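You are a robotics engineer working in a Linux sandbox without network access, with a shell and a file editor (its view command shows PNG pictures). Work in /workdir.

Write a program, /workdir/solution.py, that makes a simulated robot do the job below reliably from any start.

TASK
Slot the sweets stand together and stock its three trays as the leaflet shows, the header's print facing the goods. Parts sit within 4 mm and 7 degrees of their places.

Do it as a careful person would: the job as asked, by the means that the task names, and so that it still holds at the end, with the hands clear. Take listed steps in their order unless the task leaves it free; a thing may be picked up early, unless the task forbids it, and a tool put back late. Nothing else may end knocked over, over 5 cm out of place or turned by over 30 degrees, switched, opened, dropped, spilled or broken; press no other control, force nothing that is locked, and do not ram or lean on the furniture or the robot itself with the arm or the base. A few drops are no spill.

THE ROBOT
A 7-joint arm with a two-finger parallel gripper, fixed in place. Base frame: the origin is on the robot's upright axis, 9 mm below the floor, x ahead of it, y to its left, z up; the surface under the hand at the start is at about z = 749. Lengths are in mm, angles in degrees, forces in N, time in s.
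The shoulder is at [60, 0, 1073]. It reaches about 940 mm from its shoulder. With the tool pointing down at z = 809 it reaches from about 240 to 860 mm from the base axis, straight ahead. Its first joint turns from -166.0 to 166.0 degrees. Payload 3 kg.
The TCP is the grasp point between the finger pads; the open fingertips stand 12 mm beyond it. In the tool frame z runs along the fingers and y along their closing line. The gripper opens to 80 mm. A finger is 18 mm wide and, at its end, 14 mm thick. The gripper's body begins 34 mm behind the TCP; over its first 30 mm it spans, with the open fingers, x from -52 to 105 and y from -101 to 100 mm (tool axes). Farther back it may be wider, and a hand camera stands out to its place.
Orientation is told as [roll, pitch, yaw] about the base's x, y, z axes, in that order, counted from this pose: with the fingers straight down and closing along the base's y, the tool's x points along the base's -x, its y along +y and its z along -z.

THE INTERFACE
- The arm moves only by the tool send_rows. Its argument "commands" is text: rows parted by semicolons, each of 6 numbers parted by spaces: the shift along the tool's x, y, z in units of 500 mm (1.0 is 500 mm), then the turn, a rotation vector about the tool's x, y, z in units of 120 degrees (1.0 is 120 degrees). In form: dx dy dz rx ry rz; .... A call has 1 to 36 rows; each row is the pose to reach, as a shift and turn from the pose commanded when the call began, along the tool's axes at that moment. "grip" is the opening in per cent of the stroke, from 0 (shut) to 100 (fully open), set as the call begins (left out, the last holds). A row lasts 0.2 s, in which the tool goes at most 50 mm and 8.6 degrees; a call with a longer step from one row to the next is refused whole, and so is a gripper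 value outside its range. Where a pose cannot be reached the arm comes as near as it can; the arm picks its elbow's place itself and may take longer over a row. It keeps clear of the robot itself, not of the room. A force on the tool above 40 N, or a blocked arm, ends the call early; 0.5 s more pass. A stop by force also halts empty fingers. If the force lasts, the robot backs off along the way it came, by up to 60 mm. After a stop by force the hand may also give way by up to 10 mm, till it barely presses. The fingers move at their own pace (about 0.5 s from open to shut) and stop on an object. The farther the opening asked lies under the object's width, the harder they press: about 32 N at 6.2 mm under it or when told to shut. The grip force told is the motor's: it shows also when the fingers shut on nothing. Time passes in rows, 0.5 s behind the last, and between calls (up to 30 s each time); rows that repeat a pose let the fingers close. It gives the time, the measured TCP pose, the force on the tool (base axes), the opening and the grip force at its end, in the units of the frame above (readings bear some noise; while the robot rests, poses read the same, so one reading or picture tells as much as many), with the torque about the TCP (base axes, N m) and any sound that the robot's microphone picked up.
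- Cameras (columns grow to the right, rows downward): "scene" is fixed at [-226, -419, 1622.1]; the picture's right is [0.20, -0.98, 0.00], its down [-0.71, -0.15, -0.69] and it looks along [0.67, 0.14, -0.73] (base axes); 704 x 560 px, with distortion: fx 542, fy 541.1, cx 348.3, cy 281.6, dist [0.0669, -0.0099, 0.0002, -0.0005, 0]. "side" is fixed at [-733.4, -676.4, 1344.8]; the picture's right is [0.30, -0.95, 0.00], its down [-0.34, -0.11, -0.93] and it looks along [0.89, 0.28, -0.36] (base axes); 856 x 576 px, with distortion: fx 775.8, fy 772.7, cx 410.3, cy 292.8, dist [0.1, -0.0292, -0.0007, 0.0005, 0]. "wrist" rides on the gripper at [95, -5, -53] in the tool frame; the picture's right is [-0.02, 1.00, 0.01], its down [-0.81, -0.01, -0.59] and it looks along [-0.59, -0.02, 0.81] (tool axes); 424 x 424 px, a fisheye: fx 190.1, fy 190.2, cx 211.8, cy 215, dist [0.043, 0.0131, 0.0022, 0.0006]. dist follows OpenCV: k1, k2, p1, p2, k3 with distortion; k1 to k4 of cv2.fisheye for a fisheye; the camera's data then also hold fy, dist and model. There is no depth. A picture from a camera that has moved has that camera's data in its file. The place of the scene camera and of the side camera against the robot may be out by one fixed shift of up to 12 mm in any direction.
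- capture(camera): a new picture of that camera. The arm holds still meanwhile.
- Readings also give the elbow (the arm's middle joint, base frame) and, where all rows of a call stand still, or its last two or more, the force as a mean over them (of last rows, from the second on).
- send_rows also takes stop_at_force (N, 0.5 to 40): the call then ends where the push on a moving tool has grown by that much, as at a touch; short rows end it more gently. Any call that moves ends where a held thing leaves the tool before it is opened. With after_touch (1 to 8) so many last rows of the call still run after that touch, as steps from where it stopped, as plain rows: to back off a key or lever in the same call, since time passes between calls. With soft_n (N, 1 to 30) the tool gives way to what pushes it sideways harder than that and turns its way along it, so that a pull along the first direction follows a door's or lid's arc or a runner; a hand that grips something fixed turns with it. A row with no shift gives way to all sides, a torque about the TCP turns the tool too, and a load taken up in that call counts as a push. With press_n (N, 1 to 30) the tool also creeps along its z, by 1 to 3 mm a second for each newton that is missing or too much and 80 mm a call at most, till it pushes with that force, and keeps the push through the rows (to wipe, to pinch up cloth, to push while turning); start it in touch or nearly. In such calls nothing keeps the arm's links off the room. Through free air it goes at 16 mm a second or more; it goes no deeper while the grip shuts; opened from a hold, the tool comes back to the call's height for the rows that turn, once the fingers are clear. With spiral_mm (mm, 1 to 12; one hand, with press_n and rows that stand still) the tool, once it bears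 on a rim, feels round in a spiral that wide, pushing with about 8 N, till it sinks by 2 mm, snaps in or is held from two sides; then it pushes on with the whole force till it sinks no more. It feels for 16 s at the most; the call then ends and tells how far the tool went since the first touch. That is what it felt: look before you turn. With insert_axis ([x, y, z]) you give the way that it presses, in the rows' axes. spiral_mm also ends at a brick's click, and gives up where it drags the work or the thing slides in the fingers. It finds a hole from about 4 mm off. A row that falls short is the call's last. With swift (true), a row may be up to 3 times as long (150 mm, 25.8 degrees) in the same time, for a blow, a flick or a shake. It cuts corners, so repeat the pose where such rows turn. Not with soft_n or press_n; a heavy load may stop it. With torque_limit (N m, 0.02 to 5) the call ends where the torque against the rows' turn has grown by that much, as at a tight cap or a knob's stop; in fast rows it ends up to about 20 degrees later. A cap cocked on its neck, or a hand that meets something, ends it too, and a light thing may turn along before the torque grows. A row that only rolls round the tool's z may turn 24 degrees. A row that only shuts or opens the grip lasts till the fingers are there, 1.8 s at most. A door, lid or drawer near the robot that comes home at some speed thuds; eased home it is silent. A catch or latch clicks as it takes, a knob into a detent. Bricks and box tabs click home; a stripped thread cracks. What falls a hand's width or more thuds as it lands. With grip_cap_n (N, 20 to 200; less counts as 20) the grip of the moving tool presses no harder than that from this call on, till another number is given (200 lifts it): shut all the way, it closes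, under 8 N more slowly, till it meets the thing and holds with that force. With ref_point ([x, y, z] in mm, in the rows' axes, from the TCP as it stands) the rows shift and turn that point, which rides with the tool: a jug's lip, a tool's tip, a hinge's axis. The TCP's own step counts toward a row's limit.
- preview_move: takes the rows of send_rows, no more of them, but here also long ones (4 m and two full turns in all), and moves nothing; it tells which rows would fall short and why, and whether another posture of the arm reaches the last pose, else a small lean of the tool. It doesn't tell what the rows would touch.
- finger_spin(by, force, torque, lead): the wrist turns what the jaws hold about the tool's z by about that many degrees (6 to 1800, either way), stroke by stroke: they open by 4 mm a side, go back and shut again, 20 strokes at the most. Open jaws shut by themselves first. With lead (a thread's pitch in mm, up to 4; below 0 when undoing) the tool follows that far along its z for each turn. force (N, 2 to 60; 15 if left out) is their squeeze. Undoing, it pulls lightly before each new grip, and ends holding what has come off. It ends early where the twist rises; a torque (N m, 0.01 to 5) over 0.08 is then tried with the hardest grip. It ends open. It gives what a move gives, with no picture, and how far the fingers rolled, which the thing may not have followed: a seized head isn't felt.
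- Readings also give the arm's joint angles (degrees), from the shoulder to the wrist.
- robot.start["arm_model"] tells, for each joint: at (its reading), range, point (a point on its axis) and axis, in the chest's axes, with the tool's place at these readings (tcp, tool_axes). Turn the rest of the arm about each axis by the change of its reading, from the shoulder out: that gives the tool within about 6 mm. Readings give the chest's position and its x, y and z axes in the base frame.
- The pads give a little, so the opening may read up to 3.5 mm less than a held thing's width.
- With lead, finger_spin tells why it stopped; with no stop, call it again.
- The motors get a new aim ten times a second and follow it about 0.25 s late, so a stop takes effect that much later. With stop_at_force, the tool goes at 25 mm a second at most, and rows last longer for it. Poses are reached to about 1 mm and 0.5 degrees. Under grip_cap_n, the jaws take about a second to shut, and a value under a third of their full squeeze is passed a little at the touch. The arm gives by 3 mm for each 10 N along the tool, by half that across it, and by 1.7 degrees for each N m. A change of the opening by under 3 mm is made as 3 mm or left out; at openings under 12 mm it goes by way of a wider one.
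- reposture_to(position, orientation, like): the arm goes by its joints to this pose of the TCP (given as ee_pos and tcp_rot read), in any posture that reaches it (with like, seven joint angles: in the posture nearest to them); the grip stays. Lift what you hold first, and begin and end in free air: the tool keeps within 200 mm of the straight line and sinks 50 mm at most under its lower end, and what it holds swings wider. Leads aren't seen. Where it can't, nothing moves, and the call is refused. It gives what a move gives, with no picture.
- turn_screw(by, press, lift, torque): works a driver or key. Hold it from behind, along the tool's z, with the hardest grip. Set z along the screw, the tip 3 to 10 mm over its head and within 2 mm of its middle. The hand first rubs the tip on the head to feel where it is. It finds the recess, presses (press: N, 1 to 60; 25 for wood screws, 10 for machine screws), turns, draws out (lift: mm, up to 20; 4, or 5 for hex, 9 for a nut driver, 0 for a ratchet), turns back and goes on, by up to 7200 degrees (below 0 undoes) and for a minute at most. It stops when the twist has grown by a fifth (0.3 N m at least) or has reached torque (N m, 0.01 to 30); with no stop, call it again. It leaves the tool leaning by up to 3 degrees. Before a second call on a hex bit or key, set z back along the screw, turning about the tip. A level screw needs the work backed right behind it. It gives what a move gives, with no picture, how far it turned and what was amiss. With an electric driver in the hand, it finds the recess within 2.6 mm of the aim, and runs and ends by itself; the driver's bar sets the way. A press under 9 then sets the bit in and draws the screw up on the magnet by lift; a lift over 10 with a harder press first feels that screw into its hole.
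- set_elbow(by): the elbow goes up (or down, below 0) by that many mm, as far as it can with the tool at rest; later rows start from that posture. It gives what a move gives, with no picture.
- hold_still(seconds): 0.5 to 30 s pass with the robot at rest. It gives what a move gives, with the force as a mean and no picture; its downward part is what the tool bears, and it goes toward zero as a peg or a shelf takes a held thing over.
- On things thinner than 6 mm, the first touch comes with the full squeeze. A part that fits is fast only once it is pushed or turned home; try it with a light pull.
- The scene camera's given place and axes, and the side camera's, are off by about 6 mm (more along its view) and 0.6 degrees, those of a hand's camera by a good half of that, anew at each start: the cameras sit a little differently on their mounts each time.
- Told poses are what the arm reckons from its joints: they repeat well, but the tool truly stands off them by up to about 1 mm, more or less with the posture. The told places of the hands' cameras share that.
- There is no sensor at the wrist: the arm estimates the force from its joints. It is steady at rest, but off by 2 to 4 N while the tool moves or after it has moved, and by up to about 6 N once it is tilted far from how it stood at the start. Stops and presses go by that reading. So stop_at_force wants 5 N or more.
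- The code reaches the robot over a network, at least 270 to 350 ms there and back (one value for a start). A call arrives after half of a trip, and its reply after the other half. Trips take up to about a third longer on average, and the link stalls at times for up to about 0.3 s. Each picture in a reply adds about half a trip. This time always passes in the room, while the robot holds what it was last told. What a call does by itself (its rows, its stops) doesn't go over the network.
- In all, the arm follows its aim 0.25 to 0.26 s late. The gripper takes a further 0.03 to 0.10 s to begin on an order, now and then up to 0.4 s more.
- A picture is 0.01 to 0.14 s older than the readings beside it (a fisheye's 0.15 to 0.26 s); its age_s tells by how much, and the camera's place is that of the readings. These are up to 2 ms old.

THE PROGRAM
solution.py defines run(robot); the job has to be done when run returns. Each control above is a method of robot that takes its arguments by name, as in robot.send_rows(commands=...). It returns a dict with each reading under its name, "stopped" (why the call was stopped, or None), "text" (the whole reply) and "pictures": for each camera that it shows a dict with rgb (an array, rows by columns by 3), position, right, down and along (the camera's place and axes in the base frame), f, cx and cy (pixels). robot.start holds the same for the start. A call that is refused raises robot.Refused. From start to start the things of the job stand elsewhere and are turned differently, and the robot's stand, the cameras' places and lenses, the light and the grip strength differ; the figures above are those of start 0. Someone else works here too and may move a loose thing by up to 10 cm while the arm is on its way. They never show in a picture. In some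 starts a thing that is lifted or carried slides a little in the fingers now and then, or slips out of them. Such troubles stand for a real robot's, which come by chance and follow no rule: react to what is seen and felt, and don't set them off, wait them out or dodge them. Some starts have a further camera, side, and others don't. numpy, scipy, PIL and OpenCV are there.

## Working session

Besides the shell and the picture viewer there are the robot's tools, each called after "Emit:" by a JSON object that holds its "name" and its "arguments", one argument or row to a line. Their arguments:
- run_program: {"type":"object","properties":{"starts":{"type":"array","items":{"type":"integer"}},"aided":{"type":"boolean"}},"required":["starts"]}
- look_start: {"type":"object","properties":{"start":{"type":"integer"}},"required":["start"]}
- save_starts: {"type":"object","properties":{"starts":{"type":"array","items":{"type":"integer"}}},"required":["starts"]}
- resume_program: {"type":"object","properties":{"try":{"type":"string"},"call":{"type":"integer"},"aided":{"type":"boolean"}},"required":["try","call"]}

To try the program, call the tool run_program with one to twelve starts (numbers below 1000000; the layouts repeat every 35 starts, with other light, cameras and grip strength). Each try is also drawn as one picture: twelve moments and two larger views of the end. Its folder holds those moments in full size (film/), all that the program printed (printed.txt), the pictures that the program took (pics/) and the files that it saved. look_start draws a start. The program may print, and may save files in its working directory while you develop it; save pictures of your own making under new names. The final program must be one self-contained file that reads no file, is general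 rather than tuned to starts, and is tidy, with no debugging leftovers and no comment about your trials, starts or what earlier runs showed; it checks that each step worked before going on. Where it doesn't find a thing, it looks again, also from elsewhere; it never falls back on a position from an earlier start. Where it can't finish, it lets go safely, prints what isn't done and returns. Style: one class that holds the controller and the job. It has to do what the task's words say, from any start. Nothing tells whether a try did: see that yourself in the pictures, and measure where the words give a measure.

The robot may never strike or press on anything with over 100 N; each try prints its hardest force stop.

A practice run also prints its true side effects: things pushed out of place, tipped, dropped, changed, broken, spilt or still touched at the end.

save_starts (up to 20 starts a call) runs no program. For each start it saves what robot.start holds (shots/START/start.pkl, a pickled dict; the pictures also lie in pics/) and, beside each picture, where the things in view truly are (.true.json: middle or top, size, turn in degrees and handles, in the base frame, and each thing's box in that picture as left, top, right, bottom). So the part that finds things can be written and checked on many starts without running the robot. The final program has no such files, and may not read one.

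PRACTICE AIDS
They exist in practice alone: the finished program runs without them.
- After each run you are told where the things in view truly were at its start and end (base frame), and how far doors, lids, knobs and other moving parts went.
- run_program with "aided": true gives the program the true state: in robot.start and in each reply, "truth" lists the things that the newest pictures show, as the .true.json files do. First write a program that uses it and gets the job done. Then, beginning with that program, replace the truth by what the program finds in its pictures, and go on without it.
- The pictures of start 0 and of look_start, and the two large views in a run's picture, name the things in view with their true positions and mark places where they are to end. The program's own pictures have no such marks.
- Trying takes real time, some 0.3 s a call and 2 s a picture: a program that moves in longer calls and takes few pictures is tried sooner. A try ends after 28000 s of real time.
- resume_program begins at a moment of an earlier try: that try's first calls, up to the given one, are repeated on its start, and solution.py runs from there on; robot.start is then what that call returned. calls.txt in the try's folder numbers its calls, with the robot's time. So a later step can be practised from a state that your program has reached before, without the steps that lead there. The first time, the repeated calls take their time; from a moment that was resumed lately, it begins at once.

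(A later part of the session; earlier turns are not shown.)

```bash
cd /workdir && cat src/c_see.py src/d_move.py
```

```text
class Setback(Exception):
    """A step that did not work out."""


class SweetsStand:
    """The controller and the job."""

    def __init__(self, robot):
        self.robot = robot
        self.reading = robot.start
        self.tool = told_pose(robot.start)
        self.mount = inv(self.tool) @ camera_pose(robot.start["pictures"]["wrist"])
        self.shoulder = np.add(robot.start["chest position"], robot.start["arm_model"]["point"][1])
        self.table = 742.0
        self.scale = 0.96
        self.mount_error = {name: np.eye(4) for name in robot.start["pictures"]}
        scene = robot.start["pictures"]["scene"]
        eye, along = np.array(scene["position"]), np.array(scene["along"])
        self.middle = eye + along * (self.table - eye[2]) / along[2]
        self.parts = []
        self.base = self.rack = self.leaflet = self.stock = self.area = self.rack_place = None
        self.steps, self.moved_aside, self.thwarted = [], [], []
        self.passed_over = 0
        self.held = self.grip = self.task = None

    # ---------------------------------------------------------------------------------- seeing

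    def note_tool(self, pose):
        if self.held:
            self.held.pose = pose @ inv(self.tool) @ self.held.pose
        self.tool = pose

    def sized(self, pose):
        """The map from the drawing's sizes in a part's frame to the base frame."""
        return pose @ np.diag([self.scale] * 3 + [1])

    def offset(self, x=0.0, y=0.0, z=0.0):
        """A shift by lengths of the drawing."""
        return shift(*self.scale * np.array([x, y, z]))

    def scaled(self, pose):
        """A pose whose shift is given in lengths of the drawing."""
        return shift(*(self.scale - 1) * pose[:3, 3]) @ pose

    def look(self, camera="wrist"):
        """A new picture, with its camera's pose and the pixels that show the room."""
        lens = self.robot.capture(camera=camera)["pictures"][camera]
        rgb = np.asarray(lens["rgb"], np.float32)
        told = camera_pose(lens)
        if camera == "wrist":
            self.note_tool(told @ inv(self.mount))
        rows, columns = np.indices(rgb.shape[:2])
        ring = np.hypot(columns - lens["cx"], rows - lens["cy"]).astype(int)
        light = np.bincount(ring.ravel(), rgb.mean(2).ravel()) / np.bincount(ring.ravel()).clip(1)
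        clear = np.pad((ring < np.flatnonzero(light > 15).max() - 4)[3:-3, 3:-3], 3)
        return Record(camera=camera, lens=lens, told=told, rgb=cv2.GaussianBlur(rgb, (0, 0), 0.6),
                      clear=clear.astype(np.uint8), tool=self.tool, opening=self.reading["width"])

    def eye(self, view):
        return view.told @ self.mount_error[view.camera]

    def pixels(self, view, points):
        return project(view.lens, carried(inv(self.eye(view)), points))

    def in_sight(self, view, points, parts):
        """Which of the points the picture shows, past the hand and the given parts."""
        eye = self.eye(view)[:3, 3]
        pixels = self.pixels(view, points).round().astype(int)
        columns, rows = pixels.clip(0, np.array(view.clear.shape[::-1]) - 1).T
        seen = view.clear[rows, columns] > 0
        bodies = [(view.tool, hand_boxes(view.opening)[:10] + [[-2], [2]])]
        for pose, boxes in bodies + [(self.sized(part.pose), part.shape.boxes) for part in parts]:
            back = inv(pose)
            local, origin = carried(back, points[seen]), carried(back, eye)
            hidden = blocked([(boxes[:, 0].min(0), boxes[:, 1].max(0))], local, origin)
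            hidden[hidden] = blocked(boxes, local[hidden], origin)
            seen[seen] = ~hidden
        return seen

    def edges(self, view, part, others):
        """The points on a part's edges that a picture shows, and the edges' directions."""
        points, ways, size = part.shape.points, part.shape.ways, part.shape.size
        pose = self.sized(part.pose)
        if part.shape.round:
            eye = carried(inv(pose), self.eye(view)[:3, 3])
            spread = np.degrees(np.arccos(min(1, size[0] / 2 / norm(eye[:2]))))
            line = np.linspace([size[0] / 2, 0, 2], [size[0] / 2, 0, size[2] - 2], 36)
            sides = [carried(turn(Z * (heading(eye) + a)), line) for a in (spread, -spread)]
            points, ways = np.vstack([points] + sides), np.vstack([ways, np.tile(Z, (72, 1))])
        points = carried(pose, points)
        seen = self.in_sight(view, points, others)
        return points[seen], ways[seen] @ part.pose[:3, :3].T

    def match(self, view, points, ways, reach):
        """For points on edges: how far off the picture's nearest edge is, in pixels, how much
        that counts, and how the pixel moves across the edge when the point moves."""
        pixels = self.pixels(view, points)
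        slopes = np.stack([self.pixels(view, points + 0.01 * e) - pixels for e in np.eye(3)], -1) * 100
        along = np.einsum("nij,nj->ni", slopes, ways)
        length = norm(along, axis=1) + 1e-9
        along /= length[:, None]
        across = along[:, ::-1] * [1, -1]
        steps = np.arange(-reach - 1, reach + 1.1, 0.5)
        line = pixels[:, None] + steps[:, None] * across[:, None]
        profile = sum(sample(view.rgb, line + k * along[:, None], cv2.INTER_CUBIC) for k in (-1, 0, 1)) / 3
        contrast = norm(profile[:, 2:] - profile[:, :-2], axis=2)
        contrast *= np.sqrt(100 / (profile.mean((1, 2)) + 15))[:, None]
        before, at, after, steps = contrast[:, :-2], contrast[:, 1:-1], contrast[:, 2:], steps[2:-2]
        merit = (at >= before) * (at > after) * np.sqrt((at - 2).clip(0)) * np.exp(-(steps / reach) ** 2)
        best = np.arange(len(points)), merit.argmax(1)
        before, at, after = before[best], at[best], after[best]
        miss = steps[best[1]] + (0.25 * (after - before) / (2 * at - before - after).clip(1e-6)).clip(-1, 1)
        share = length.clip(0, 1)
        a, b = cKDTree(pixels).query_pairs(3, output_type="ndarray").T
        gap = abs(((pixels[a] - pixels[b]) * across[a]).sum(1))
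        crowded = (gap > 0.4) & (gap < 2.5) & (abs((across[a] * across[b]).sum(1)) > 0.7)
        share[np.r_[a[crowded], b[crowded]]] *= 0.15
        return Record(miss=miss, share=share, sure=((at - 3) / 5).clip(0, 1) * (merit[best] > 0),
                      slope=np.einsum("ni,nij->nj", across, slopes))

    def fit(self, groups, views, spread, reaches=(8, 5, 3, 2, 2), pivot=None, rig=(0,) * 8):
        """Moves each rigid group of parts till its edges lie on those of the pictures.

        spread tells how far a group may be off along and about the axes of the pivot, which is its
        first part unless given. rig tells the same of the camera's mount, then of the kit's size
        and of the table's height. Gives for each group the share of its edges that was found."""
        moved = [part for group in groups for part in group]
        scene = moved + [part for part in self.parts if part not in moved]
        spreads = np.r_[rig, np.tile(spread, len(groups))]
        gone = np.zeros(len(spreads))
        for reach in reaches:
            pivots = [levelled(group[0].pose) if pivot is None else pivot for group in groups]
            rows, matches, owners = [], [], []
            for view, (number, group) in itertools.product(views, enumerate(groups)):
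                points, ways = map(np.vstack, zip(*[self.edges(view, p, scene) for p in group]))
                if len(points) < 6:
                    continue
                found = self.match(view, points, ways, reach)
                row = np.zeros((len(points), len(spreads)))
                for first, sign, frame in ((0, -1, self.eye(view)), (8 + 6 * number, 1, pivots[number])):
                    lever = np.radians(np.cross(points - frame[:3, 3], found.slope))
                    row[:, first:first + 6] = sign * np.hstack([found.slope @ frame[:3, :3], lever @ frame[:3, :3]])
                row[:, 6] = (found.slope * (points - pivots[number][:3, 3])).sum(1)
                row[:, 7] = found.slope[:, 2]
                rows.append(row * spreads)
                matches.append([found.miss, found.share, found.sure])
                owners.append(np.full(len(points), number))
            if not rows:
                return np.zeros(len(groups))
            rows, (miss, share, sure) = np.vstack(rows), np.hstack(matches)
            left = miss
            for width in (0.6, 0.4, 0.25, 0.2):
                weighted = rows.T * share * sure / (1 + (left / (width * reach)) ** 2)
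                step = np.linalg.solve(weighted @ rows + np.eye(len(gone)), weighted @ miss - gone)
                left = miss - rows @ step
            gone += step
            step *= spreads
            self.mount_error[views[0].camera] = self.mount_error[views[0].camera] @ motion(step[:6])
            self.scale *= 1 + step[6]
            self.table += step[7]
            for group, frame, six in zip(groups, pivots, step[8:].reshape(-1, 6)):
                change = shift(z=step[7]) @ about(frame, motion(six))
                for part in group:
                    part.pose = change @ shift(*step[6] * (part.pose - frame)[:3, 3]) @ part.pose
        owners = np.concatenate(owners)
        hits = np.bincount(owners, share * sure * (abs(left) < 1), len(groups))
        return hits / (np.bincount(owners, share, len(groups)) + 3)

    def refit(self, group, views, spread):
        """Fits a group anew. Long edges fit anywhere along their length, so shifts that way are tried too."""
        poses, size = [part.pose for part in group], group[0].shape.size[:2]
        best = None
        for slip in (0, 5, -5, 10, -10, 15, -15) if size.max() > 100 else (0,):
            for part, pose in zip(group, poses):
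                part.pose = shift(*slip * poses[0][:3, size.argmax()]) @ pose
            quality = self.fit([group], views, spread, NEAR)[0] - 0.05 * bool(slip)
            if best is None or quality > best[0]:
                best = quality, [part.pose for part in group]
            if best[0] > 0.92:
                break
        for part, pose in zip(group, best[1]):
            part.pose = pose
        return best[0]

    def plan_view(self, views, grid, height):
        """The pictures laid on a level plane: their tints, their weights and the edges' directions."""
        points = grid + Z * (self.table + height * self.scale)
        coarse = points[::3, ::3]
        screens = [part for part in self.parts if part.shape in (LEAFLET, HEADER)]
        tints, weights, edges = [], [], 0
        for view in views:
            rgb = sample(view.rgb, self.pixels(view, points))
            seen = self.in_sight(view, coarse.reshape(-1, 3), screens).reshape(coarse.shape[:2])
            rays = self.eye(view)[:3, 3] - coarse
            weight = cv2.erode(seen.astype(np.uint8), None) * (
                view.lens["f"] ** 2 * rays[..., 2] / norm(rays, axis=2) ** 3).clip(0, 1) ** 1.5
            weight = cv2.resize(weight.astype(np.float32), rgb.shape[1::-1])
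            slope = cv2.Sobel(rgb, -1, 1, 0) + 1j * cv2.Sobel(rgb, -1, 0, 1)
            edges = edges + weight * (slope ** 2).sum(2) / ((abs(slope) ** 2).sum(2) + 35 * (rgb.mean(2) + 15))
            tints.append(tint(rgb))
            weights.append(weight)
        total = sum(weights) + 1e-4
        return Record(tints=np.array(tints), weights=np.array(weights) / total, edges=edges / total)

    def search(self, views, centre, radius, wanted, cell=3.0, count=4):
        """The likeliest poses on the table for each wanted thing, the best first, with a score.

        A wanted thing has edge points with their directions, level patches of known colour and the
        headings to be tried."""
        line = np.arange(-radius, radius, cell)
        grid = np.stack(np.meshgrid(centre[0] + line, centre[1] + line, [0]), -1)[:, :, 0]
        plans = {}

        def plan(height):
            if height not in plans:
                plans[height] = self.plan_view(views, grid, height)
            return plans[height]

        def gather(image, points, weights, yaw):
            cells = carried(turn(Z * yaw), points)[:, :2] * self.scale / cell
            half = int(abs(cells).max()) + 2
            kernel = np.zeros((2 * half + 1,) * 2, np.float32)
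            for corner in itertools.product((0, 1), repeat=2):
                near = np.floor(cells).astype(int) + corner
                np.add.at(kernel, tuple(near.T[::-1] + half), weights * (1 - abs(cells - near)).prod(1))
            return cv2.filter2D(image, -1, kernel, borderType=cv2.BORDER_CONSTANT)

        results = []
        for thing in wanted:
            heights = thing.points[:, 2].round()
            alike = [(plan(h).weights * likeness(plan(h).tints, colour)).sum(0)
                     for points, colour in thing.patches for h in [points[0, 2].round()]]
            best, best_yaw = np.zeros((2,) + grid.shape[:2], np.float32)
            for yaw in thing.yaws:
                ways = ((thing.ways @ [1, 1j, 0]) * np.exp(1j * np.radians(yaw + 90))) ** 2 / len(heights)
                score = sum(gather(half(plan(h).edges).astype(np.float32), thing.points[heights == h],
                                   half(ways[heights == h]), yaw)
                            for h in np.unique(heights) for half in (np.real, np.imag))
                for image, (points, _) in zip(alike, thing.patches):
                    score *= gather(image, points, 1 / len(points), yaw)
                best_yaw[score > best] = yaw
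                best = np.maximum(best, score)
            for part in self.parts:
                best[norm(grid[..., :2] - part.pose[:2, 3], axis=2) < 20 * (part.name in GOODS)] = 0
            found = []
            for _ in range(count):
                row, column = np.unravel_index(best.argmax(), best.shape)
                pose = shift(*grid[row, column] + Z * self.table) @ turn(Z * best_yaw[row, column])
                found.append((float(best[row, column]), pose))
                cv2.circle(best, (int(column), int(row)), int(22 / cell), 0, -1)
            results.append(found)
        return results

    @staticmethod
    def outline(model, colour, level=0):
        """What to search for to find a thing by its top, when it stands so high over the table."""
        top = (model.points[:, 2] > model.size[2] - 0.1) & (abs(model.ways[:, 2]) < 0.1)
        step = 180 if model.round else np.clip(600 / model.size[:2].max(), 2.5, 12)
        return Record(points=model.points[top] + level * Z, ways=model.ways[top],
                      patches=[(top_face(model) + level * Z, colour)], yaws=np.arange(0, 180, step))

    # ---------------------------------------------------------------------------------- moving

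    def stance(self, pose):
        """A tool pose as the arm sees it: radius, bearing, height, two leans and the twist."""
        way = pose[:3, 3] - self.shoulder
        local = turn(-heading(way) * Z) @ pose @ FINGERS_DOWN
        lean = tilt(local[:3, 2])
        twist = wrapped(heading((turn(-lean) @ local)[:3, 0]) - MID_TWIST) + MID_TWIST
        return np.array([norm(way[:2]), heading(way), way[2], lean[0], lean[1], twist])

    def present_stance(self):
        """The tool's stance, with the twist counted the way round that the wrist has gone."""
        stance = self.stance(self.tool)
        stance[5] -= 360 * round((stance[5] + self.reading["joint angles"][6]) / 360)
        return stance

    def posed(self, stance):
        radius, bearing, height, sideways, inward, twist = stance
        return (shift(*self.shoulder) @ turn(bearing * Z) @ shift(radius, 0, height)
                @ turn([sideways, inward, 0]) @ turn(twist * Z) @ FINGERS_DOWN)

    def arm(self, pose):
        """Where the top of the hand, the wrist and the elbow are at a tool pose."""
        top = carried(pose, -HAND_LENGTH * Z)
        across = np.cross(pose[:3, 2], np.cross(pose[:3, 2], top - self.shoulder))
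        wrist = top + WRIST_OFFSET * across / norm(across)
        way = wrist - self.shoulder
        span = norm(way)
        bend = np.arccos(np.clip((UPPER_ARM ** 2 + span ** 2 - FOREARM ** 2) / (2 * UPPER_ARM * span), -1, 1))
        up = Z - way * way[2] / span ** 2
        return top, wrist, self.shoulder + UPPER_ARM * (np.cos(bend) * way / span + np.sin(bend) * up / norm(up))

    def strain(self, pose):
        """A cost that grows as a tool pose nears the arm's limits, and is endless beyond them."""
        _, wrist, elbow = self.arm(pose)
        _, bearing, _, sideways, inward, twist = self.stance(pose)
        span = norm(wrist - self.shoulder)
        ahead, _, up = carried(turn(-bearing * Z), wrist - elbow)
        bend = np.degrees(np.arctan2(ahead, -up)) - FOREARM_KINK + inward
        swing = np.degrees(np.arctan2(abs(sideways), max(abs(bend), 12)))
        wound = swing + abs(twist - MID_TWIST)
        slack = min(SPAN[1] - span, span - SPAN[0], bend - LEAST_BEND - 0.6 * abs(sideways),
                    TWIST - max(0, span - 600) / 6 - wound)
        if slack <= 0:
            return np.inf
        return 25 / (slack + 5) + swing / 15 + abs(twist) / 200 + max(0, wound - EASY_TWIST) / 4 + 6 * (bend < 5)

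    def within_reach(self, stance):
        """The stance, moved in or out as far as it takes for the arm to span it."""
        stance = np.array(stance, float)
        for _ in range(3):
            span = norm(self.arm(self.posed(stance))[1] - self.shoulder)
            stance[0] += np.clip(span, *SPAN) - span
        return stance

    def relief(self, margin, without=None, floor=0):
        """A map of how high things stand over the table, each of them widened by a margin."""
        columns = []
        for part in self.parts:
            if part is not without:
                corners = carried(self.sized(part.pose), box_corners(part.shape.boxes))
                columns += [corners.reshape(-1, 3)] if part.shape.round else list(corners)
        heights = np.zeros((2 * ROOM, 2 * ROOM), np.float32)
        for corners in sorted(columns, key=lambda corners: corners[:, 2].max()):
            outline = cv2.convexHull(((corners[:, :2] + ROOM) * 16).astype(np.int32))
            height = corners[:, 2].max() - self.table
            cv2.fillConvexPoly(heights, outline, height, shift=4)
            cv2.polylines(heights, [outline], True, height, 2 * margin - 1, shift=4)
        return Record(heights=heights, margin=margin, floor=floor)

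    def overlap(self, relief, points):
        """How far the points have to rise to be clear of everything by the map's margin."""
        columns, rows = (points[:, :2] + ROOM + 0.5).astype(int).clip(0, 2 * ROOM - 1).T
        return (relief.heights[rows, columns].clip(relief.floor) - points[:, 2]).max() + self.table + relief.margin

    def bulk(self, pose, opening):
        """Points on the hand and the forearm at a tool pose."""
        top, wrist, elbow = self.arm(pose)
        forearm, left = np.linspace(wrist, elbow, 9)[:5], np.cross(Z, wrist - self.shoulder)
        links = np.vstack([top, forearm, forearm + FOREARM_BULGE * left / norm(left)])
        return np.vstack([carried(pose, hand_skin(round(opening))), (links[:, None] + LINK).reshape(-1, 3)])

    def stepped(self, goal, point=(0, 0, 0), weights=np.eye(2), give=0.3):
        """The motors go by whole millimetres along the base's axes and by TURN_STEP about them.
        Gives the pose on that grid which takes a point of the tool nearest to where the goal has it."""
        angles = amount(goal @ inv(self.tool))[3:]
        options = []
        for turns in itertools.product((-1, 0, 1), repeat=3):
            turned = ((angles / TURN_STEP).round() + turns) * TURN_STEP
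            pose = about(shift(*self.tool[:3, 3]), turn(turned)) @ self.tool
            way = carried(goal, point) - carried(pose, point)
            for steps in way.round() + list(itertools.product((-1, 0, 1), (-1, 0, 1), [0])):
                options.append((norm(np.r_[weights @ (steps - way)[:2], (turned - angles) / give]), shift(*steps) @ pose))
        return min(options, key=lambda option: option[0])[1]

    def note(self, reading):
        """Takes in what the robot tells after a move."""
        self.reading = reading
        self.note_tool(told_pose(reading))
        if self.held and (reading["width"] < 1.5 or "left the tool" in reading["text"]):
            part, self.held = self.held, None
            self.parts.remove(part)
            raise Setback(f"the {part.name} slipped out")

    def send(self, poses, **options):
        """Takes the tool through the poses. Tells whether it got to the end."""
        for first in range(0, len(poses), 30):
            rows = [amount(inv(self.tool) @ pose) / ROW_UNITS for pose in poses[first:first + 30]]
            self.note(self.robot.send_rows(
                commands="; ".join(" ".join(f"{v:.6f}" for v in row) for row in rows), **options))
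            if self.reading["stopped"] or "out of reach" in self.reading["text"]:
                return False
        return True

    def slide(self, *goals, step=20, **options):
        """Takes the tool to the goals in straight lines."""
        poses = [self.tool]
        for goal in goals:
            start = poses[-1]
            way = amount(inv(start) @ goal)
            count = int(max(norm(way[:3]) / step, norm(way[3:]) / min(step, 7.5))) + 1
            poses += [start @ motion(way * (k + 1) / count) for k in range(count)]
        return self.send(poses[1:] + poses[-1:], **options)

    def set_fingers(self, opening, **options):
        self.send([self.tool] * 5, grip=min(100.0, 100 * opening / STROKE), **options)

    def route(self, goal):
        """Poses straight up and over everything in the way, and those straight down to a goal.
        Goods may have been moved, so the route is above their height everywhere."""
        relief = self.relief(TRAVEL_MARGIN, self.held, GOODS_HEIGHT)
        load = np.zeros((0, 3))
        if self.held:
            load = carried(inv(self.tool) @ self.sized(self.held.pose), skin(self.held.shape.boxes, 8))
        start, end = self.present_stance(), self.stance(goal)
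        way = end - start
        length = norm([way[0], np.radians(way[1]) * max(start[0], end[0]), way[2]])
        path = np.linspace(start, end, int(max(length / 30, (abs(way[1] + way[5]) + norm(way[3:5])) / 6)) + 2)
        for stance in path:
            for _ in range(2):
                stance[:] = self.within_reach(stance)
                pose = self.posed(stance)
                points = np.vstack([self.bulk(pose, self.reading["width"]), carried(pose, load)])
                stance[2] += max(0, self.overlap(relief, points))
        path[:, 2] = arch(path[:, 2])
        rise, fall = [np.linspace(low, [*low[:2], high[2], *low[3:]], int(abs(high[2] - low[2]) / 40) + 2)
                      for low, high in ((start, path[0]), (end, path[-1]))]
        over, down = [[self.posed(self.within_reach(stance)) for stance in stances]
                      for stances in ([*rise[1:-1], *path], fall[-2:0:-1])]
        return over, down + [goal]

    def travel(self, goal):
        """Takes the tool to a goal. The elbow drifts aside as the arm works, so it is set right at times."""
        if not self.held and abs(self.reading["joint angles"][2]) > 60:
            self.unwind()
        for _ in range(3):
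            over, down = self.route(goal)
            if self.slide(*over, step=45):
                if norm(self.reading["elbow"] - self.arm(self.tool)[2]) > 90:
                    self.note(self.robot.set_elbow(by=150))
                if self.slide(*down, step=45):
                    return
            if self.reading["stopped"]:
                break
            self.unwind()
        raise Setback("the arm did not get where it should")

    def rest_pose(self, twist=0.0):
        return self.posed([500, self.stance(self.tool)[1], self.table + 480 - self.shoulder[2], 0, 0, twist])

    def unwind(self):
        """Gives the arm its plain posture back, high above the table. If the wrist is at its limits,
        the arm is raised from the shoulder."""
        stance = self.present_stance()
        over, down = self.route(self.rest_pose(stance[5] / 2))
        self.slide(*over, *down)
        if self.tool[2, 3] < self.table + 360:
            if self.reading["stopped"]:
                raise Setback("the arm is stuck")
            raised = about(shift(*self.shoulder) @ turn(stance[1] * Z), turn(-25 * Y)) @ self.tool
            self.reposture(raised, self.reading["joint angles"])
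        self.reposture(self.rest_pose(), [stance[1], 0, 0, 105, 0, 75, 0])

    def reposture(self, pose, joints):
        angles = Rotation.from_matrix((pose @ FINGERS_DOWN)[:3, :3]).as_euler("xyz", degrees=True)
        self.note(self.robot.reposture_to(position=pose[:3, 3].tolist(), orientation=angles.tolist(),
                                          like=[float(angle) for angle in joints]))

    def vantage(self, target, distance, twist=0.0, sideways=0.0, inward=0.0):
        """A free tool pose from which the hand's camera looks at a point."""
        pose = self.posed([0, heading(target - self.shoulder), 0, sideways, inward, twist])
        pose = shift(*target - carried(pose, CAMERA + distance * SIGHT)) @ pose
        relief = self.relief(2 * TRAVEL_MARGIN, self.held, GOODS_HEIGHT)
        for _ in range(2):
            pose = self.posed(self.within_reach(self.stance(pose)))
            pose = shift(z=max(0, self.overlap(relief, self.bulk(pose, STROKE)))) @ pose
        return pose

    def look_from(self, pose):
        self.travel(pose)
        return self.look()
```

```bash
cd /workdir && cat src/e_find.py
```

```text
    # --------------------------------------------------------------------------------- finding

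    def sweep(self, radius=500, twist=0):
        """Pictures of the whole table, which lies round the middle of the scene camera's view."""
        bearing = heading(self.middle - self.shoulder)
        side = 1 if self.stance(self.tool)[1] < bearing else -1
        height = self.table + 370 - self.shoulder[2]
        return [self.look_from(self.posed([radius, bearing + side * aside, height, 0, 0, twist]))
                for aside in (-55, -33, -11, 11, 33, 55)]

    def survey(self):
        """Finds every thing of the job, with more pictures from elsewhere for those that are missed."""
        self.set_fingers(STROKE)
        views = self.sweep()
        self.parts = []
        sweeps = [(620, 60), (420, -60)]
        for what, find in [("base", self.find_base), ("leaflet", self.find_leaflet),
                           ("base's front", self.measure_base), ("rack", self.find_rack),
                           ("trays and goods", self.find_loose), ("order of the goods", self.read_leaflet)]:
            while not find(views):
                if not sweeps:
                    raise Setback(f"cannot make out the {what}")
                views += self.sweep(*sweeps.pop(0))
        self.area = Delaunay([part.pose[:2, 3] for part in self.parts])
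        self.list_steps()

    def find_base(self, views):
        found, = self.search(views, self.middle, 480, [self.outline(BASE, COLOURS["base"])], cell=6)
        self.base = new_part("base", found[0][1])
        self.base.seat = np.eye(4)
        return self.fit([[self.base]], views, (20, 20, 0, 0, 0, 5), WIDE, rig=RIG)[0] > 0.5

    def find_leaflet(self, views):
        """Finds the sheet by its lower edge. Its size is its own, and is kept in its pose."""
        scale, tries = self.scale, []
        for size in SHEET_SIZES / scale:
            width = SHEET_WIDTH * size
            ends = np.vstack([patch(10, side * (width / 2 + 25), 12, 14, 0) for side in (1, -1)])
            wanted = Record(points=np.linspace(-Y, Y, 200) * width / 2, ways=np.tile(Y, (200, 1)),
                            yaws=np.arange(0, 360, 2.5), patches=[
                                (patch(10, 0, 12, width - 30, 0), COLOURS["paper"]),
                                (patch(-14, 0, 12, width, 0), COLOURS["table"]), (ends, COLOURS["table"])])
            for _, pose in self.search(views, self.base.pose[:3, 3], 850, [wanted], cell=5, count=6)[0]:
                self.scale = scale * size
                sheet = new_part("leaflet", pose @ turn(-SHEET_SLOPE * Y))
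                quality, = self.fit([[sheet]], views, (15, 15, 15, 2, 4, 2), WIDE, rig=(0,) * 6 + (0.04, 0))
                sheet.pose[:3, :3] *= self.scale / scale
                self.scale = scale
                tries.append((quality, sheet))
        quality, self.leaflet = max(tries, key=lambda one: one[0])
        print("   sheet", round(quality, 2))
        if quality > 0.65:
            self.parts.append(self.leaflet)
        return quality > 0.65

    def measure_base(self, views):
        """Looks at the base from all sides, which calibrates the camera and shows the front's red strip."""
        views += [self.look_from(self.vantage(self.base.pose[:3, 3], *how)) for how in [
            (300, 180), (300, 90), (340, 0, 25), (340, 0, 0, -25), (340, 0, -25), (300, -90)]]
        quality, = self.fit([[self.base]], views, (20, 20, 0, 0, 0, 5), WIDE, rig=RIG)
        strip = np.linspace([-100.5, -100, 9], [-100.5, 100, 9], 20)
        front, back = [self.shows(views, self.base, carried(turn(a * Z), strip), "print") for a in (0, 180)]
        if back > front:
            self.base.pose = self.base.pose @ turn(180 * Z)
        if quality > 0.6:
            self.parts.append(self.base)
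        return quality > 0.6

    def colours(self, views, part, points):
        """The tints of those points of a part that the pictures show."""
        points = carried(self.sized(part.pose), points)
        return np.vstack([tint(sample(view.rgb, self.pixels(view, points[None]))[0])[
            self.in_sight(view, points, [part] + self.parts)] for view in views])

    def shows(self, views, part, points, colour):
        """How much the points of a part look like a colour, from 0 to 1."""
        alike = likeness(self.colours(views, part, points), COLOURS[colour])
        return alike.sum() / (len(alike) + 1)

    def nearest(self, views, pose, count=6):
        """The pictures that show a place best."""
        place = pose[None, :3, 3]
        return sorted(views, key=lambda view: (not self.in_sight(view, place, [])[0],
                                               norm(self.eye(view)[:3, 3] - place)))[:count]

    def find_rack(self, views):
        """Finds the header by its top edge and tries the ways in which the boards can stand beside it."""
        wanted = self.outline(HEADER, COLOURS["wood"], RACK_FLOOR)
        wanted.patches = [(patch(0, 0, 2, 260, 85), COLOURS["wood"])]
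        tries = []
        for _, pose in self.search(views, self.base.pose[:3, 3], 650, [wanted], count=6)[0]:
            near = self.nearest(views, pose)
            for side, way in itertools.product((0, 180), repeat=2):
                rack = pose @ turn(side * Z) @ self.offset(-RACK_PITCH)
                slots = [rack @ self.offset(x * RACK_PITCH, 0, RACK_FLOOR) for x in (1, 0, -1)]
                group = [new_part("rack", rack), new_part("header", slots[0])]
                group += [new_part("side board", slot @ turn((90 + way) * Z)) for slot in slots[1:]]
                tries.append((self.fit([group], near, (10, 15, 0, 0, 0, 3), (8, 5, 3, 2))[0], group, near))
        _, group, near = max(tries, key=lambda one: one[0])
        qualities = self.fit([[part] for part in group], near, (3, 3, 0, 0, 0, 0.5), (4, 3, 2, 2))
        if qualities.min() < 0.3:
            return False
        self.parts += group
        self.rack, header, self.rack_place = *group[:2], group[0].pose
        if self.print_side(views, header) < 0:
            header.pose = header.pose @ turn(180 * Z)
        return True

    def print_side(self, views, header):
        """Above 0 if the print is on the header's front as it is posed, below 0 if on its back."""
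        face = carried(shift(-2.3, 0, 60) @ turn(90 * Y), patch(0, 0, 50, 220, 0))
        front, back = [self.shows(views, header, points, "print") - self.shows(views, header, points, "wood")
                       for points in (face, face * [-1, 1, 1])]
        print("   print", round(front, 2), round(back, 2))
        return front - back

    def missing(self, names):
        return Counter(names) - Counter(part.name for part in self.parts)

    def find_loose(self, views, centre=None, radius=700):
        """Finds the trays and goods that are not known: upright, then lying on the table, then lying
        on the stand. Tells whether all are known now."""
        table, stand = (self.middle if centre is None else centre, radius), (self.base.pose[:3, 3], 180)
        missing, known = self.missing(LOOSE), len(self.parts)
        for region, levels, least in [(table, [], 0.8), (table, [0], 0.62), (stand, [20, 50, 80, 110], 0.7)]:
            ways = [(name, np.eye(4), SHAPES[name], 0) for name in +missing]
            ways += [(name, pose, body, level) for name in +missing if name in GOODS
                     for pose, body in falls(SHAPES[name]) for level in levels]
            wanted = [self.outline(body, COLOURS[name], level - SHAPES[name].round * pose[2, 3])
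                      for name, pose, body, level in ways]
            tries = []
            for (name, pose, _, level), found in zip(ways, self.search(views, *region, wanted)):
                for score, spot in found:
                    if score > 0.1:
                        part = new_part(name, spot @ self.scaled(shift(z=level) @ pose))
                        tries.append((score, self.settle(part, self.nearest(views, spot)), part))
            for score, quality, part in sorted(tries, key=lambda one: -one[0] * one[1] ** 2):
                if quality > least and missing[part.name] and not any(self.clash(part, other) for other in self.parts):
                    missing[part.name] -= 1
                    self.parts.append(part)
        for part in self.parts[known:]:
            if not upright(part.pose):
                self.find_top(part)
        return not +missing

    def fit_askew(self, part, views):
        """Fits a part as if it had not gone all the way into its place. Gives the best quality and pose."""
        how, home, fits = HANDLING[part.shape], part.pose, []
        rim = how.gates[-1].rim
        for lift, angles in [(rim / 2, how.askew), (rim / 2, -how.askew), (rim, 0 * X)]:
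            part.pose = home @ motion([0, 0, lift, *angles])
            fits.append((self.refit([part], views, (2,) * 6), part.pose))
        part.pose = home
        return max(fits, key=lambda one: one[0])

    def find_slotted(self, views):
        """Looks in all slots for the boards and the header that are not known. Tells whether all are now."""
        for name in self.missing(SLOTTED).elements():
            poses = [self.rack.pose @ self.offset(x * RACK_PITCH, 0, RACK_FLOOR) @ turn((a + 90 * (name != "header")) * Z)
                     for x in (1, 0, -1) for a in (0, 180)]
            tries = []
            for pose in poses + [self.base.pose @ seat for other, seat in self.open_frame() if other == name]:
                part, near = new_part(name, pose), self.nearest(views, pose, 3)
                for spread, bonus, part.pose in [(HANDLING[part.shape].rest, 0.1, pose),
                                                 ((2,) * 6, 0, self.fit_askew(part, near)[1])]:
                    self.refit([part], near, spread)
                    quality, = self.fit([[part]], near, spread)
                    if quality > 0.55 and not any(self.clash(part, other, -8) for other in self.parts if other.name in SLOTTED):
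                        tries.append((quality + bonus, new_part(name, part.pose)))
            print("   slotted", [round(one[0], 2) for one in tries])
            if tries:
                _, part = max(tries, key=lambda one: one[0])
                if part.shape is HEADER and self.print_side(views, part) < 0:
                    part.pose = part.pose @ turn(180 * Z)
                self.parts.append(part)
        return not self.missing(SLOTTED)

    def settle(self, part, views):
        """Fits a thing that the search has turned up. What has fallen over may lean on something."""
        quality, = self.fit([[part]], views, (8, 8, 0, 0, 0, 8), (3, 2, 2))
        if not upright(part.pose):
            flat = quality, part.pose
            leaning = self.fit([[part]], views, (8,) * 6)[0] - 0.1, part.pose
            quality, part.pose = max(flat, leaning, key=lambda one: one[0])
        return quality

    def find_top(self, part):
        """Looks at lying goods from both sides to tell by their print which end is their top."""
        depth, width, height = part.shape.size
        middle = carried(self.sized(part.pose), height / 2 * Z)
        views = [self.look_from(self.vantage(middle, 220, *how)) for how in [(0, 0, 20), (80, 20), (-80, -20)]]
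        self.fit([[part]], views, (2,) * 6, NEAR)
        band = np.linspace([depth / 2 + 0.3, -width / 4, 0], [depth / 2 + 0.3, width / 4, 0], 9) * [1, not part.shape.round, 1]
        band = np.vstack([carried(turn(a * Z), band) for a in HANDLING[part.shape].twins])
        marked, plain = [norm(self.colours(views, part, band + share * height * Z) - tint(COLOURS[part.name]), axis=1)
                         for share in (MARKS[part.name], 1 - MARKS[part.name])]
        print("   top", marked.mean().round(2), plain.mean().round(2), len(marked))
        if len(marked) and len(plain) and marked.mean() < plain.mean():
            part.pose = part.pose @ self.offset(z=height) @ turn(180 * X)

    def clash(self, part, other, depth=2):
        """Whether two parts would be in the same place."""
        points = carried(inv(self.sized(other.pose)) @ self.sized(part.pose),
                         np.vstack([skin(part.shape.boxes, 12), part.shape.boxes.mean(1)]))
        return depth_in(other.shape.boxes, points).max() > depth

    def read_leaflet(self, views):
        """Reads off the leaflet's view from above which goods go into which pocket."""
        panel = carried(self.sized(self.leaflet.pose), PANEL)
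        view = self.look_from(self.vantage(panel, 230, inward=-15))
        self.fit([[self.leaflet]], [view], (6, 6, 6, 1, 2, 1), WIDE)

        def printed(points):
            return sample(view.rgb, self.pixels(view, carried(self.sized(self.leaflet.pose), points)))

        paper = np.median(printed(PANEL + patch(0, 65, 60, 6, 0)[None])[0], axis=0)
        spot = patch(0, 0, 4, 8, 0)
        readings = []
        for slip in itertools.product(range(-9, 10), range(-9, 10), [0]):
            stock, worst = [], 0
            for tier in TIERS:
                spots = PANEL + slip + PANEL_SCALE * np.array([[[tier.x, y, 0]] for y in tier.pockets]) + spot
                seen = tint(printed(spots) * 255 / paper)
                unlike = norm(seen[:, None] - tint([[COLOURS[name]] for name in tier.stock]), axis=3).mean(2)
                pockets, goods = linear_sum_assignment(unlike)
                stock.append([tier.stock[k] for k in goods])
                worst += unlike[pockets, goods].mean() / len(TIERS)
            readings.append((worst, stock))
        worst, self.stock = min(readings)
        return worst < 0.3

    def stand(self):
        return [part for part in self.parts if part.seat is not None]

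    def group_of(self, part):
        """The part with all that moves with it; what stands on the table comes first."""
        racked = [self.rack] + [p for p in self.parts if p.shape in (BOARD, HEADER) and p.seat is None
                                and norm((p.pose - self.rack.pose)[:3, 3]) < 45]
        return next((group for group in (self.stand(), racked) if part in group), [part])

    def shown(self, group, views):
        """How many edge points of a group the best of the pictures should show."""
        return max(sum(len(self.edges(view, part, self.parts)[0]) for part in group) for view in views)

    def strays(self, views, place, radius):
        """Fits the things round a place anew, and gives the groups that the pictures show to have gone."""
        gone = []
        for part in self.parts:
            group = self.group_of(part)
            if part in (self.leaflet, self.held, *group[1:]) or norm(part.pose[:2, 3] - place[:2]) > radius:
                continue
            if self.shown(group, views) > 0.25 * sum(len(p.shape.points) for p in group):
                poses = [p.pose for p in group]
                if self.refit(group, self.nearest(views, part.pose), ON_TABLE) < 0.5:
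                    gone.append(group)
                    for p, pose in zip(group, poses):
                        p.pose = pose
        return gone

    def follow(self, group, views):
        """Finds the stand or the rack again after it has been moved."""
        back = inv(self.sized(group[0].pose))
        points = np.vstack([carried(back @ self.sized(p.pose), p.shape.points) for p in group])
        ways = np.vstack([p.shape.ways @ (inv(group[0].pose) @ p.pose)[:3, :3].T for p in group])
        level = (abs(ways[:, 2]) < 0.1) & (points[:, 2] > 10)
        points[:, 2] = (points[:, 2] / 3).round() * 3
        wanted = Record(points=points[level], ways=ways[level], patches=[],
                        yaws=heading(group[0].pose[:3, 0]) + np.arange(-60, 61, 2.5))
        seats = [inv(group[0].pose) @ part.pose for part in group]
        tries = []
        for _, pose in self.search(views, group[0].pose[:3, 3], 300, [wanted], count=6)[0]:
            copy = [new_part(part.name, pose @ seat) for part, seat in zip(group, seats)]
            known, self.parts = self.parts, [part for part in self.parts if part not in group]
            tries.append((self.fit([copy], views, ON_TABLE)[0], copy))
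            self.parts = known
        quality, copy = max(tries, key=lambda one: one[0])
        if quality > 0.5:
            for part, found in zip(group, copy):
                part.pose = found.pose
            if group[0] is self.rack:
                self.rack_place = self.rack.pose
        return quality > 0.5

    def take_stock(self, place):
        """Looks round a place, then farther afield, till every thing is known again."""
        place = np.array([*place[:2], self.table])
        views = [self.look_from(self.vantage(place, 320, twist)) for twist in (90, 0, -70)]
        for sweep in [None, (500, 0), (620, 60)]:
            views += self.sweep(*sweep) if sweep else []
            gone = self.strays(views, place, np.inf if sweep else 250)
            self.parts = [part for part in self.parts if [part] not in gone or part in (self.base, self.rack)]
            followed = [self.follow(group, self.nearest(views, group[0].pose))
                        for group in gone if group[0] in self.parts]
            for part in self.group_of(self.rack):
                self.refit([part], self.nearest(views, part.pose), ON_TABLE if part is self.rack else HANDLING[part.shape].rest)
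            if all([*followed, self.find_slotted(views), self.find_loose(views, *(self.middle, 700) if sweep else (place, 300))]):
                return
```

```bash
cd /workdir && sed -n 1,250p src/f_handle.py
```

```text
    # -------------------------------------------------------------------------------- planning

    def access(self, reliefs, pose, width, plays, drop=0.0):
        """The cheapest way to have the hand round a part at a tool pose: its cost, the fingers'
        opening and how far above the pose the hand has to stay."""
        strain = max(self.strain(pose), self.strain(shift(z=HOVER + 20) @ pose))
        strain += sum(15 * (norm(amount(inv(other) @ pose)) < 20) for other in self.thwarted)
        ways = [(np.inf, 0, 0)]
        for play in plays if strain < np.inf else ():
            opening = np.clip(width + play, 12.5, STROKE)
            points = self.bulk(pose, opening)
            rise = max(0, self.overlap(reliefs[0], points))
            if rise <= drop:
                tight = sum(3 * (self.overlap(relief, points) - relief.margin > rise) for relief in reliefs[1:])
                ways.append((strain + tight + rise / 2 + 16 / play, opening, rise))
        return min(ways)

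    def plan(self, part, goal, start=None):
        """The best way to hold a part both where it is and at a goal, or None."""
        how = HANDLING[part.shape]
        start = part.pose if start is None else start
        reliefs = [self.relief(margin, part) for margin in (1, 3, 7)]
        best = None
        for way in sorted(how.holds, key=lambda way: way.cost):
            bound = (best.cost if best else np.inf) - way.cost
            pose, width = self.offset(*way.place) @ way.pose, way.width * self.scale
            if bound < 3:
                break
            (taking, opening, _), first = min(
                (self.access(reliefs, start @ turn(a * Z) @ pose, width, (18, 12, 6)), a) for a in how.twins)
            if taking >= bound:
                continue
            (putting, release, rise), last = min(
                (self.access(reliefs, goal @ turn(a * Z) @ pose, width, (10, 5), how.drop), a) for a in how.twins)
            if taking + putting < bound:
                best = Record(part=part, cost=way.cost + taking + putting, hold=turn(first * Z) @ pose, width=width,
                              twin=turn((last - first) * Z), opening=opening, release=release, rise=rise,
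                              start=start, goal=goal, seat=None)
        return best

    # -------------------------------------------------------------------------------- handling

    def feel(self, goal):
        """Goes slowly to a pose unless the arm touches something; one stop by force may be noise."""
        arrived = self.slide(self.stepped(goal), step=5, stop_at_force=9)
        if not arrived and "blocked" not in self.reading["text"]:
            arrived = self.slide(self.stepped(goal), step=5, stop_at_force=9)
        if not arrived:
            self.thwarted.append(goal)
        return arrived

    def pick(self, plan):
        part = plan.part
        self.set_fingers(plan.opening)
        grasp = part.pose @ plan.hold
        high = self.overlap(self.relief(TRAVEL_MARGIN, floor=GOODS_HEIGHT), self.bulk(grasp, plan.opening))
        for height in (high, HOVER) if high > HOVER + 25 else (max(high, HOVER),):
            above = self.posed(self.within_reach(self.stance(shift(z=height) @ part.pose @ plan.hold)))
            if height < high:
                self.slide(above)
            else:
                self.travel(above)
            view = self.look()
            if (self.strays([view], part.pose[:3, 3], 160)
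                    or self.refit([part], [view], HANDLING[part.shape].rest) < 0.5
                    or norm((part.pose @ plan.hold - grasp)[:3, 3]) > 6):
                raise Setback(f"things have moved round the {part.name}")
        if not self.feel(part.pose @ plan.hold):
            raise Setback(f"something is in the way of the {part.name}")
        self.set_fingers(0, grip_cap_n=HANDLING[part.shape].squeeze)
        print("   width", self.reading["width"], round(plan.width, 1), self.reading["finger_force"])
        if abs(self.reading["width"] - plan.width) > min(4, plan.width / 2):
            self.set_fingers(plan.opening)
            raise Setback(f"the fingers missed the {part.name}")
        slip = amount(inv(self.tool) @ part.pose @ plan.hold) * [1, 0, 1, 0, 1, 0]
        self.held, self.grip, self.task = part, motion(slip) @ inv(plan.hold), plan
        plan.start, part.pose, part.seat = part.pose, self.tool @ self.grip, None

    def sight_held(self, view):
        """Fits the held part: close to how it was gripped, unless it has plainly slid since."""
        part = self.held
        frame = shift(*self.tool[:3, 3]) @ turn((heading(self.tool[:3, 1]) - 90) * Z)
        gripped = part.pose = self.tool @ self.grip
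        firm, = self.fit([[part]], [view], (0.3, 0.25, 0.5 if part.shape is BOARD else 0.05, 0.1, 0.2, 0.1), (3, 2, 2), frame)
        best, pose = firm + HANDLING[part.shape].doubt, part.pose
        for angle in (0, 2.5, -2.5, 5, -5, 8, -8):
            part.pose = about(frame, turn(angle * Y)) @ gripped
            quality, = self.fit([[part]], [view], (0, 0.25, 4, 0.1, 4, 0.1), WIDE, frame)
            if quality > best:
                best, pose, self.grip = quality, part.pose, inv(self.tool) @ part.pose
        part.pose = pose

    def fit_stand(self, views):
        stand = self.stand()
        if self.shown(stand, views) > 60 and all(
                self.fit([stand], views, (3, 3, 0.3, 0, 0, 1), reaches)[0] < least
                for reaches, least in ((NEAR, 0.75), (WIDE, 0.5))):
            raise Setback("the stand has moved")

    def sight(self, support):
        """Sees in one picture where the held part is and where it is to go."""
        view = self.look()
        self.sight_held(view)
        self.fit_stand([view])
        if support.shape not in (BASE, BOARD):
            self.fit([[support]], [view], HANDLING[support.shape].play, (3, 2, 2))

    def release(self, opening):
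        self.held = None
        self.set_fingers(opening)
        self.slide(shift(z=HOVER) @ self.tool, step=8)

    def support(self, model, place):
        """The part of the stand that bears a part at a place on the base."""
        return min((part for part in self.stand() if part.shape is BEARERS[model]),
                   key=lambda part: norm(part.seat[:3, 3] - place))

    def entries(self, plan, seat):
        """The held part's gates, with the parts that they lead into, and its tipped pose on the
        base. The end of a tray or of the header that is away from the camera goes first."""
        how = HANDLING[plan.part.shape]
        flip = turn(180 * Z * (plan.hold[1, 0] > 0.5))
        entries = []
        for gate in how.gates:
            point = carried(flip, gate.point) * self.scale
            place = carried(self.offset(z=gate.rim) @ seat @ plan.twin, point)
            support = self.support(plan.part.shape, place)
            entries.append(Record(gate=gate, point=point, support=support, nudges=iter(gate.nudges),
                                  rim=carried(inv(support.seat), place)))
        return entries, seat @ plan.twin @ about(flip, turn(how.tip))

    def gap(self, entry):
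        """The way from a gate's point on the held part to its rim."""
        return carried(entry.support.pose, entry.rim) - carried(self.held.pose, entry.point)

    def passed(self, entry):
        return self.gap(entry)[2] > entry.gate.depth / 2

    def enter(self, entry, tipped):
        """One try to pass a gate. The arm gives where the part meets the rim; it is then lifted again."""
        part, axes = self.held, self.base.pose[:2, :2]
        nudge = next(entry.nudges, None)
        if nudge is None:
            raise Setback(f"the {part.name} does not go in")
        point = carried(inv(self.tool) @ part.pose, entry.point)
        goal = self.tool if tipped is None else self.base.pose @ tipped @ inv(part.pose) @ self.tool
        target = carried(entry.support.pose, entry.rim) + [*axes @ nudge, 2.5]
        above = self.stepped(shift(*target - carried(goal, point)) @ goal, point, (axes / entry.gate.slack).T,
                             0.01 if tipped is None else (0.5, 0.5, 0.3))
        stroke = entry.gate.depth + 2.5
        path = [about(self.base.pose, shift(*way)) @ above for way in [*entry.gate.sway, -stroke * Z]]
        arrived = self.slide(above, above, *path, step=2.1, stop_at_force=2 * entry.gate.depth)
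        print("   gate", entry.gate.point[1:], nudge.round(1), self.passed(entry), (-self.gap(entry) @ self.base.pose[:3, :3]).round(1), "stop" if self.reading["stopped"] else self.reading["ft_force"][2])
        if not self.passed(entry):
            self.slide(shift(z=stroke + 1 if arrived else round(self.gap(entry)[2] + 4)) @ self.tool)

    def insert(self, plan):
        """Takes the held part to its seat, through one gate after the other, and lets go."""
        part, seat = plan.part, plan.seat
        entries, tipped = self.entries(plan, seat)
        rim = entries[0].gate.rim * self.scale + 2.1 * norm(HANDLING[part.shape].tip)

        def over(height):
            return shift(z=height) @ self.base.pose @ tipped @ inv(part.pose) @ self.tool

        ahead = about(self.base.pose, shift(0 if part.name in GOODS else -8))
        points = carried(self.sized(ahead @ self.base.pose @ tipped), skin(part.shape.boxes, 4))
        high = max(rim + 8, self.overlap(self.relief(6, part), points)) + 12
        self.travel(ahead @ over(high))
        self.sight(entries[0].support)
        self.slide(self.stepped(over(high)))
        if not self.feel(over(rim + 4)):
            raise Setback(f"something is in the place of the {part.name}")
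        while not all(map(self.passed, entries)):
            self.sight(entries[0].support)
            entry = next((entry for entry in entries if not self.passed(entry)), entries[-1])
            self.enter(entry, None if entry in entries[1:][-1:] else tipped)

        level = self.base.pose @ seat @ plan.twin
        level[:2, 3] = part.pose[:2, 3]
        height = plan.rise + 2 if plan.rise else -1.5 if part.name in GOODS else -3
        for force in (10, 22):
            goal = shift(z=height) @ level @ inv(part.pose) @ self.tool
            if len(entries) == 1:
                goal = shift(z=round((goal - self.tool)[2, 3])) @ self.tool
            if (self.slide(self.stepped(goal, (inv(self.tool) @ part.pose)[:3, 3]), step=2, stop_at_force=force)
                    or (part.pose - level)[2, 3] < plan.rise + 1):
                break
        print("   off", amount(about(inv(self.base.pose @ seat), part.pose @ inv(self.base.pose @ seat @ plan.twin))).round(1), self.reading["ft_force"])
        if (part.pose - level)[2, 3] > max(height + 1.5, 3):
            self.sight_held(self.look())
            ends = carried(self.sized(part.pose), part.shape.size * [[0.5, 0.5, 0], [-0.5, -0.5, 0]])
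            low, high = np.sort(ends[:, 2] - level[2, 3]) / (entries[-1].gate.rim * self.scale)
            print("   ends", (ends[:, 2] - level[2, 3]).round(1))
            if low > 0.5 if part.shape is BOARD else high > 0.75:
                raise Setback(f"the {part.name} has caught on the rim")
        self.release(plan.release)
        part.pose, part.seat = level @ inv(plan.twin), seat
        if part.shape is BOARD:
            self.press_home(part)
        if part.name in GOODS and self.open_steps():
            self.check_seats([part], [self.look()])
            if part.seat is seat:
                return
            part.pose, part.seat = self.base.pose @ seat, seat
        self.inspect()
        self.straighten()
        if part.seat is None:
            raise Setback(f"the {part.name} does not sit right")

    def press_home(self, board):
        """Presses with shut fingers on a board's front tab, which the tight slot holds back."""
        reliefs = [self.relief(margin) for margin in (1, 7, 14)]
        poses = [board.pose @ self.offset(*way.place) @ way.pose for way in PRESSES]
        costs = [way.cost + self.access(reliefs, pose, 0, [12])[0] for way, pose in zip(PRESSES, poses)]
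        pose = poses[np.argmin(costs)]
        if min(costs) < np.inf:
            self.travel(shift(z=30) @ pose)
            self.set_fingers(0)
            self.slide(shift(z=-6) @ pose, step=3, stop_at_force=25)
            print("   press", round(min(costs), 1), self.stance(pose).round(), (self.tool - pose)[:3, 3].round(1), self.reading["ft_force"])
            self.slide(shift(z=30) @ pose, step=3)

    def check_seats(self, parts, views):
        """Fits parts of the stand in and over their seats; those that are not in them lose their seat."""
        self.fit_stand(views)
        bearers = [BEARERS[part.shape] for part in self.stand()[1:]]
        for part in parts:
            fits = [(self.fit([[part]], views, HANDLING[part.shape].play, NEAR)[0] + 0.1, part.pose)]
            if part.shape in bearers:
                continue
            fits.append(self.fit_askew(part, views))
            quality, part.pose = max(fits, key=lambda one: one[0])
            error = carried(inv(self.base.pose @ part.seat), part.pose[:3, 3])
            print("   sits", part.name, np.round([f[0] for f in fits], 2), error.round(1), (tilt(part.pose[:3, 2]) @ self.base.pose[:3, :3]).round(1)[:2])
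            highest = abs(error[2]) + abs(part.pose[2, :2]) @ part.shape.size[:2] / 2
            if quality < 0.55 or norm(error[:2]) > 7 or highest > 3.5 + 2.5 * (part.name in GOODS) or norm(tilt(part.pose[:3, 2])) > 5:
                part.seat = None
            else:
                part.pose = fits[0][1]

    def inspect(self):
        """Looks at the stand from above each of its sides and checks all that is in it."""
        views = []
        for y in SIDES:
            target = carried(self.sized(self.base.pose), [20, 0.8 * y, 90])
            twist = self.stance(shift(*target - self.base.pose[:3, 3]) @ self.base.pose @ FINGERS_DOWN)[5]
            views.append(self.look_from(self.vantage(target, 270, np.clip(twist, -90, 180))))
        self.fit_stand(views)
```

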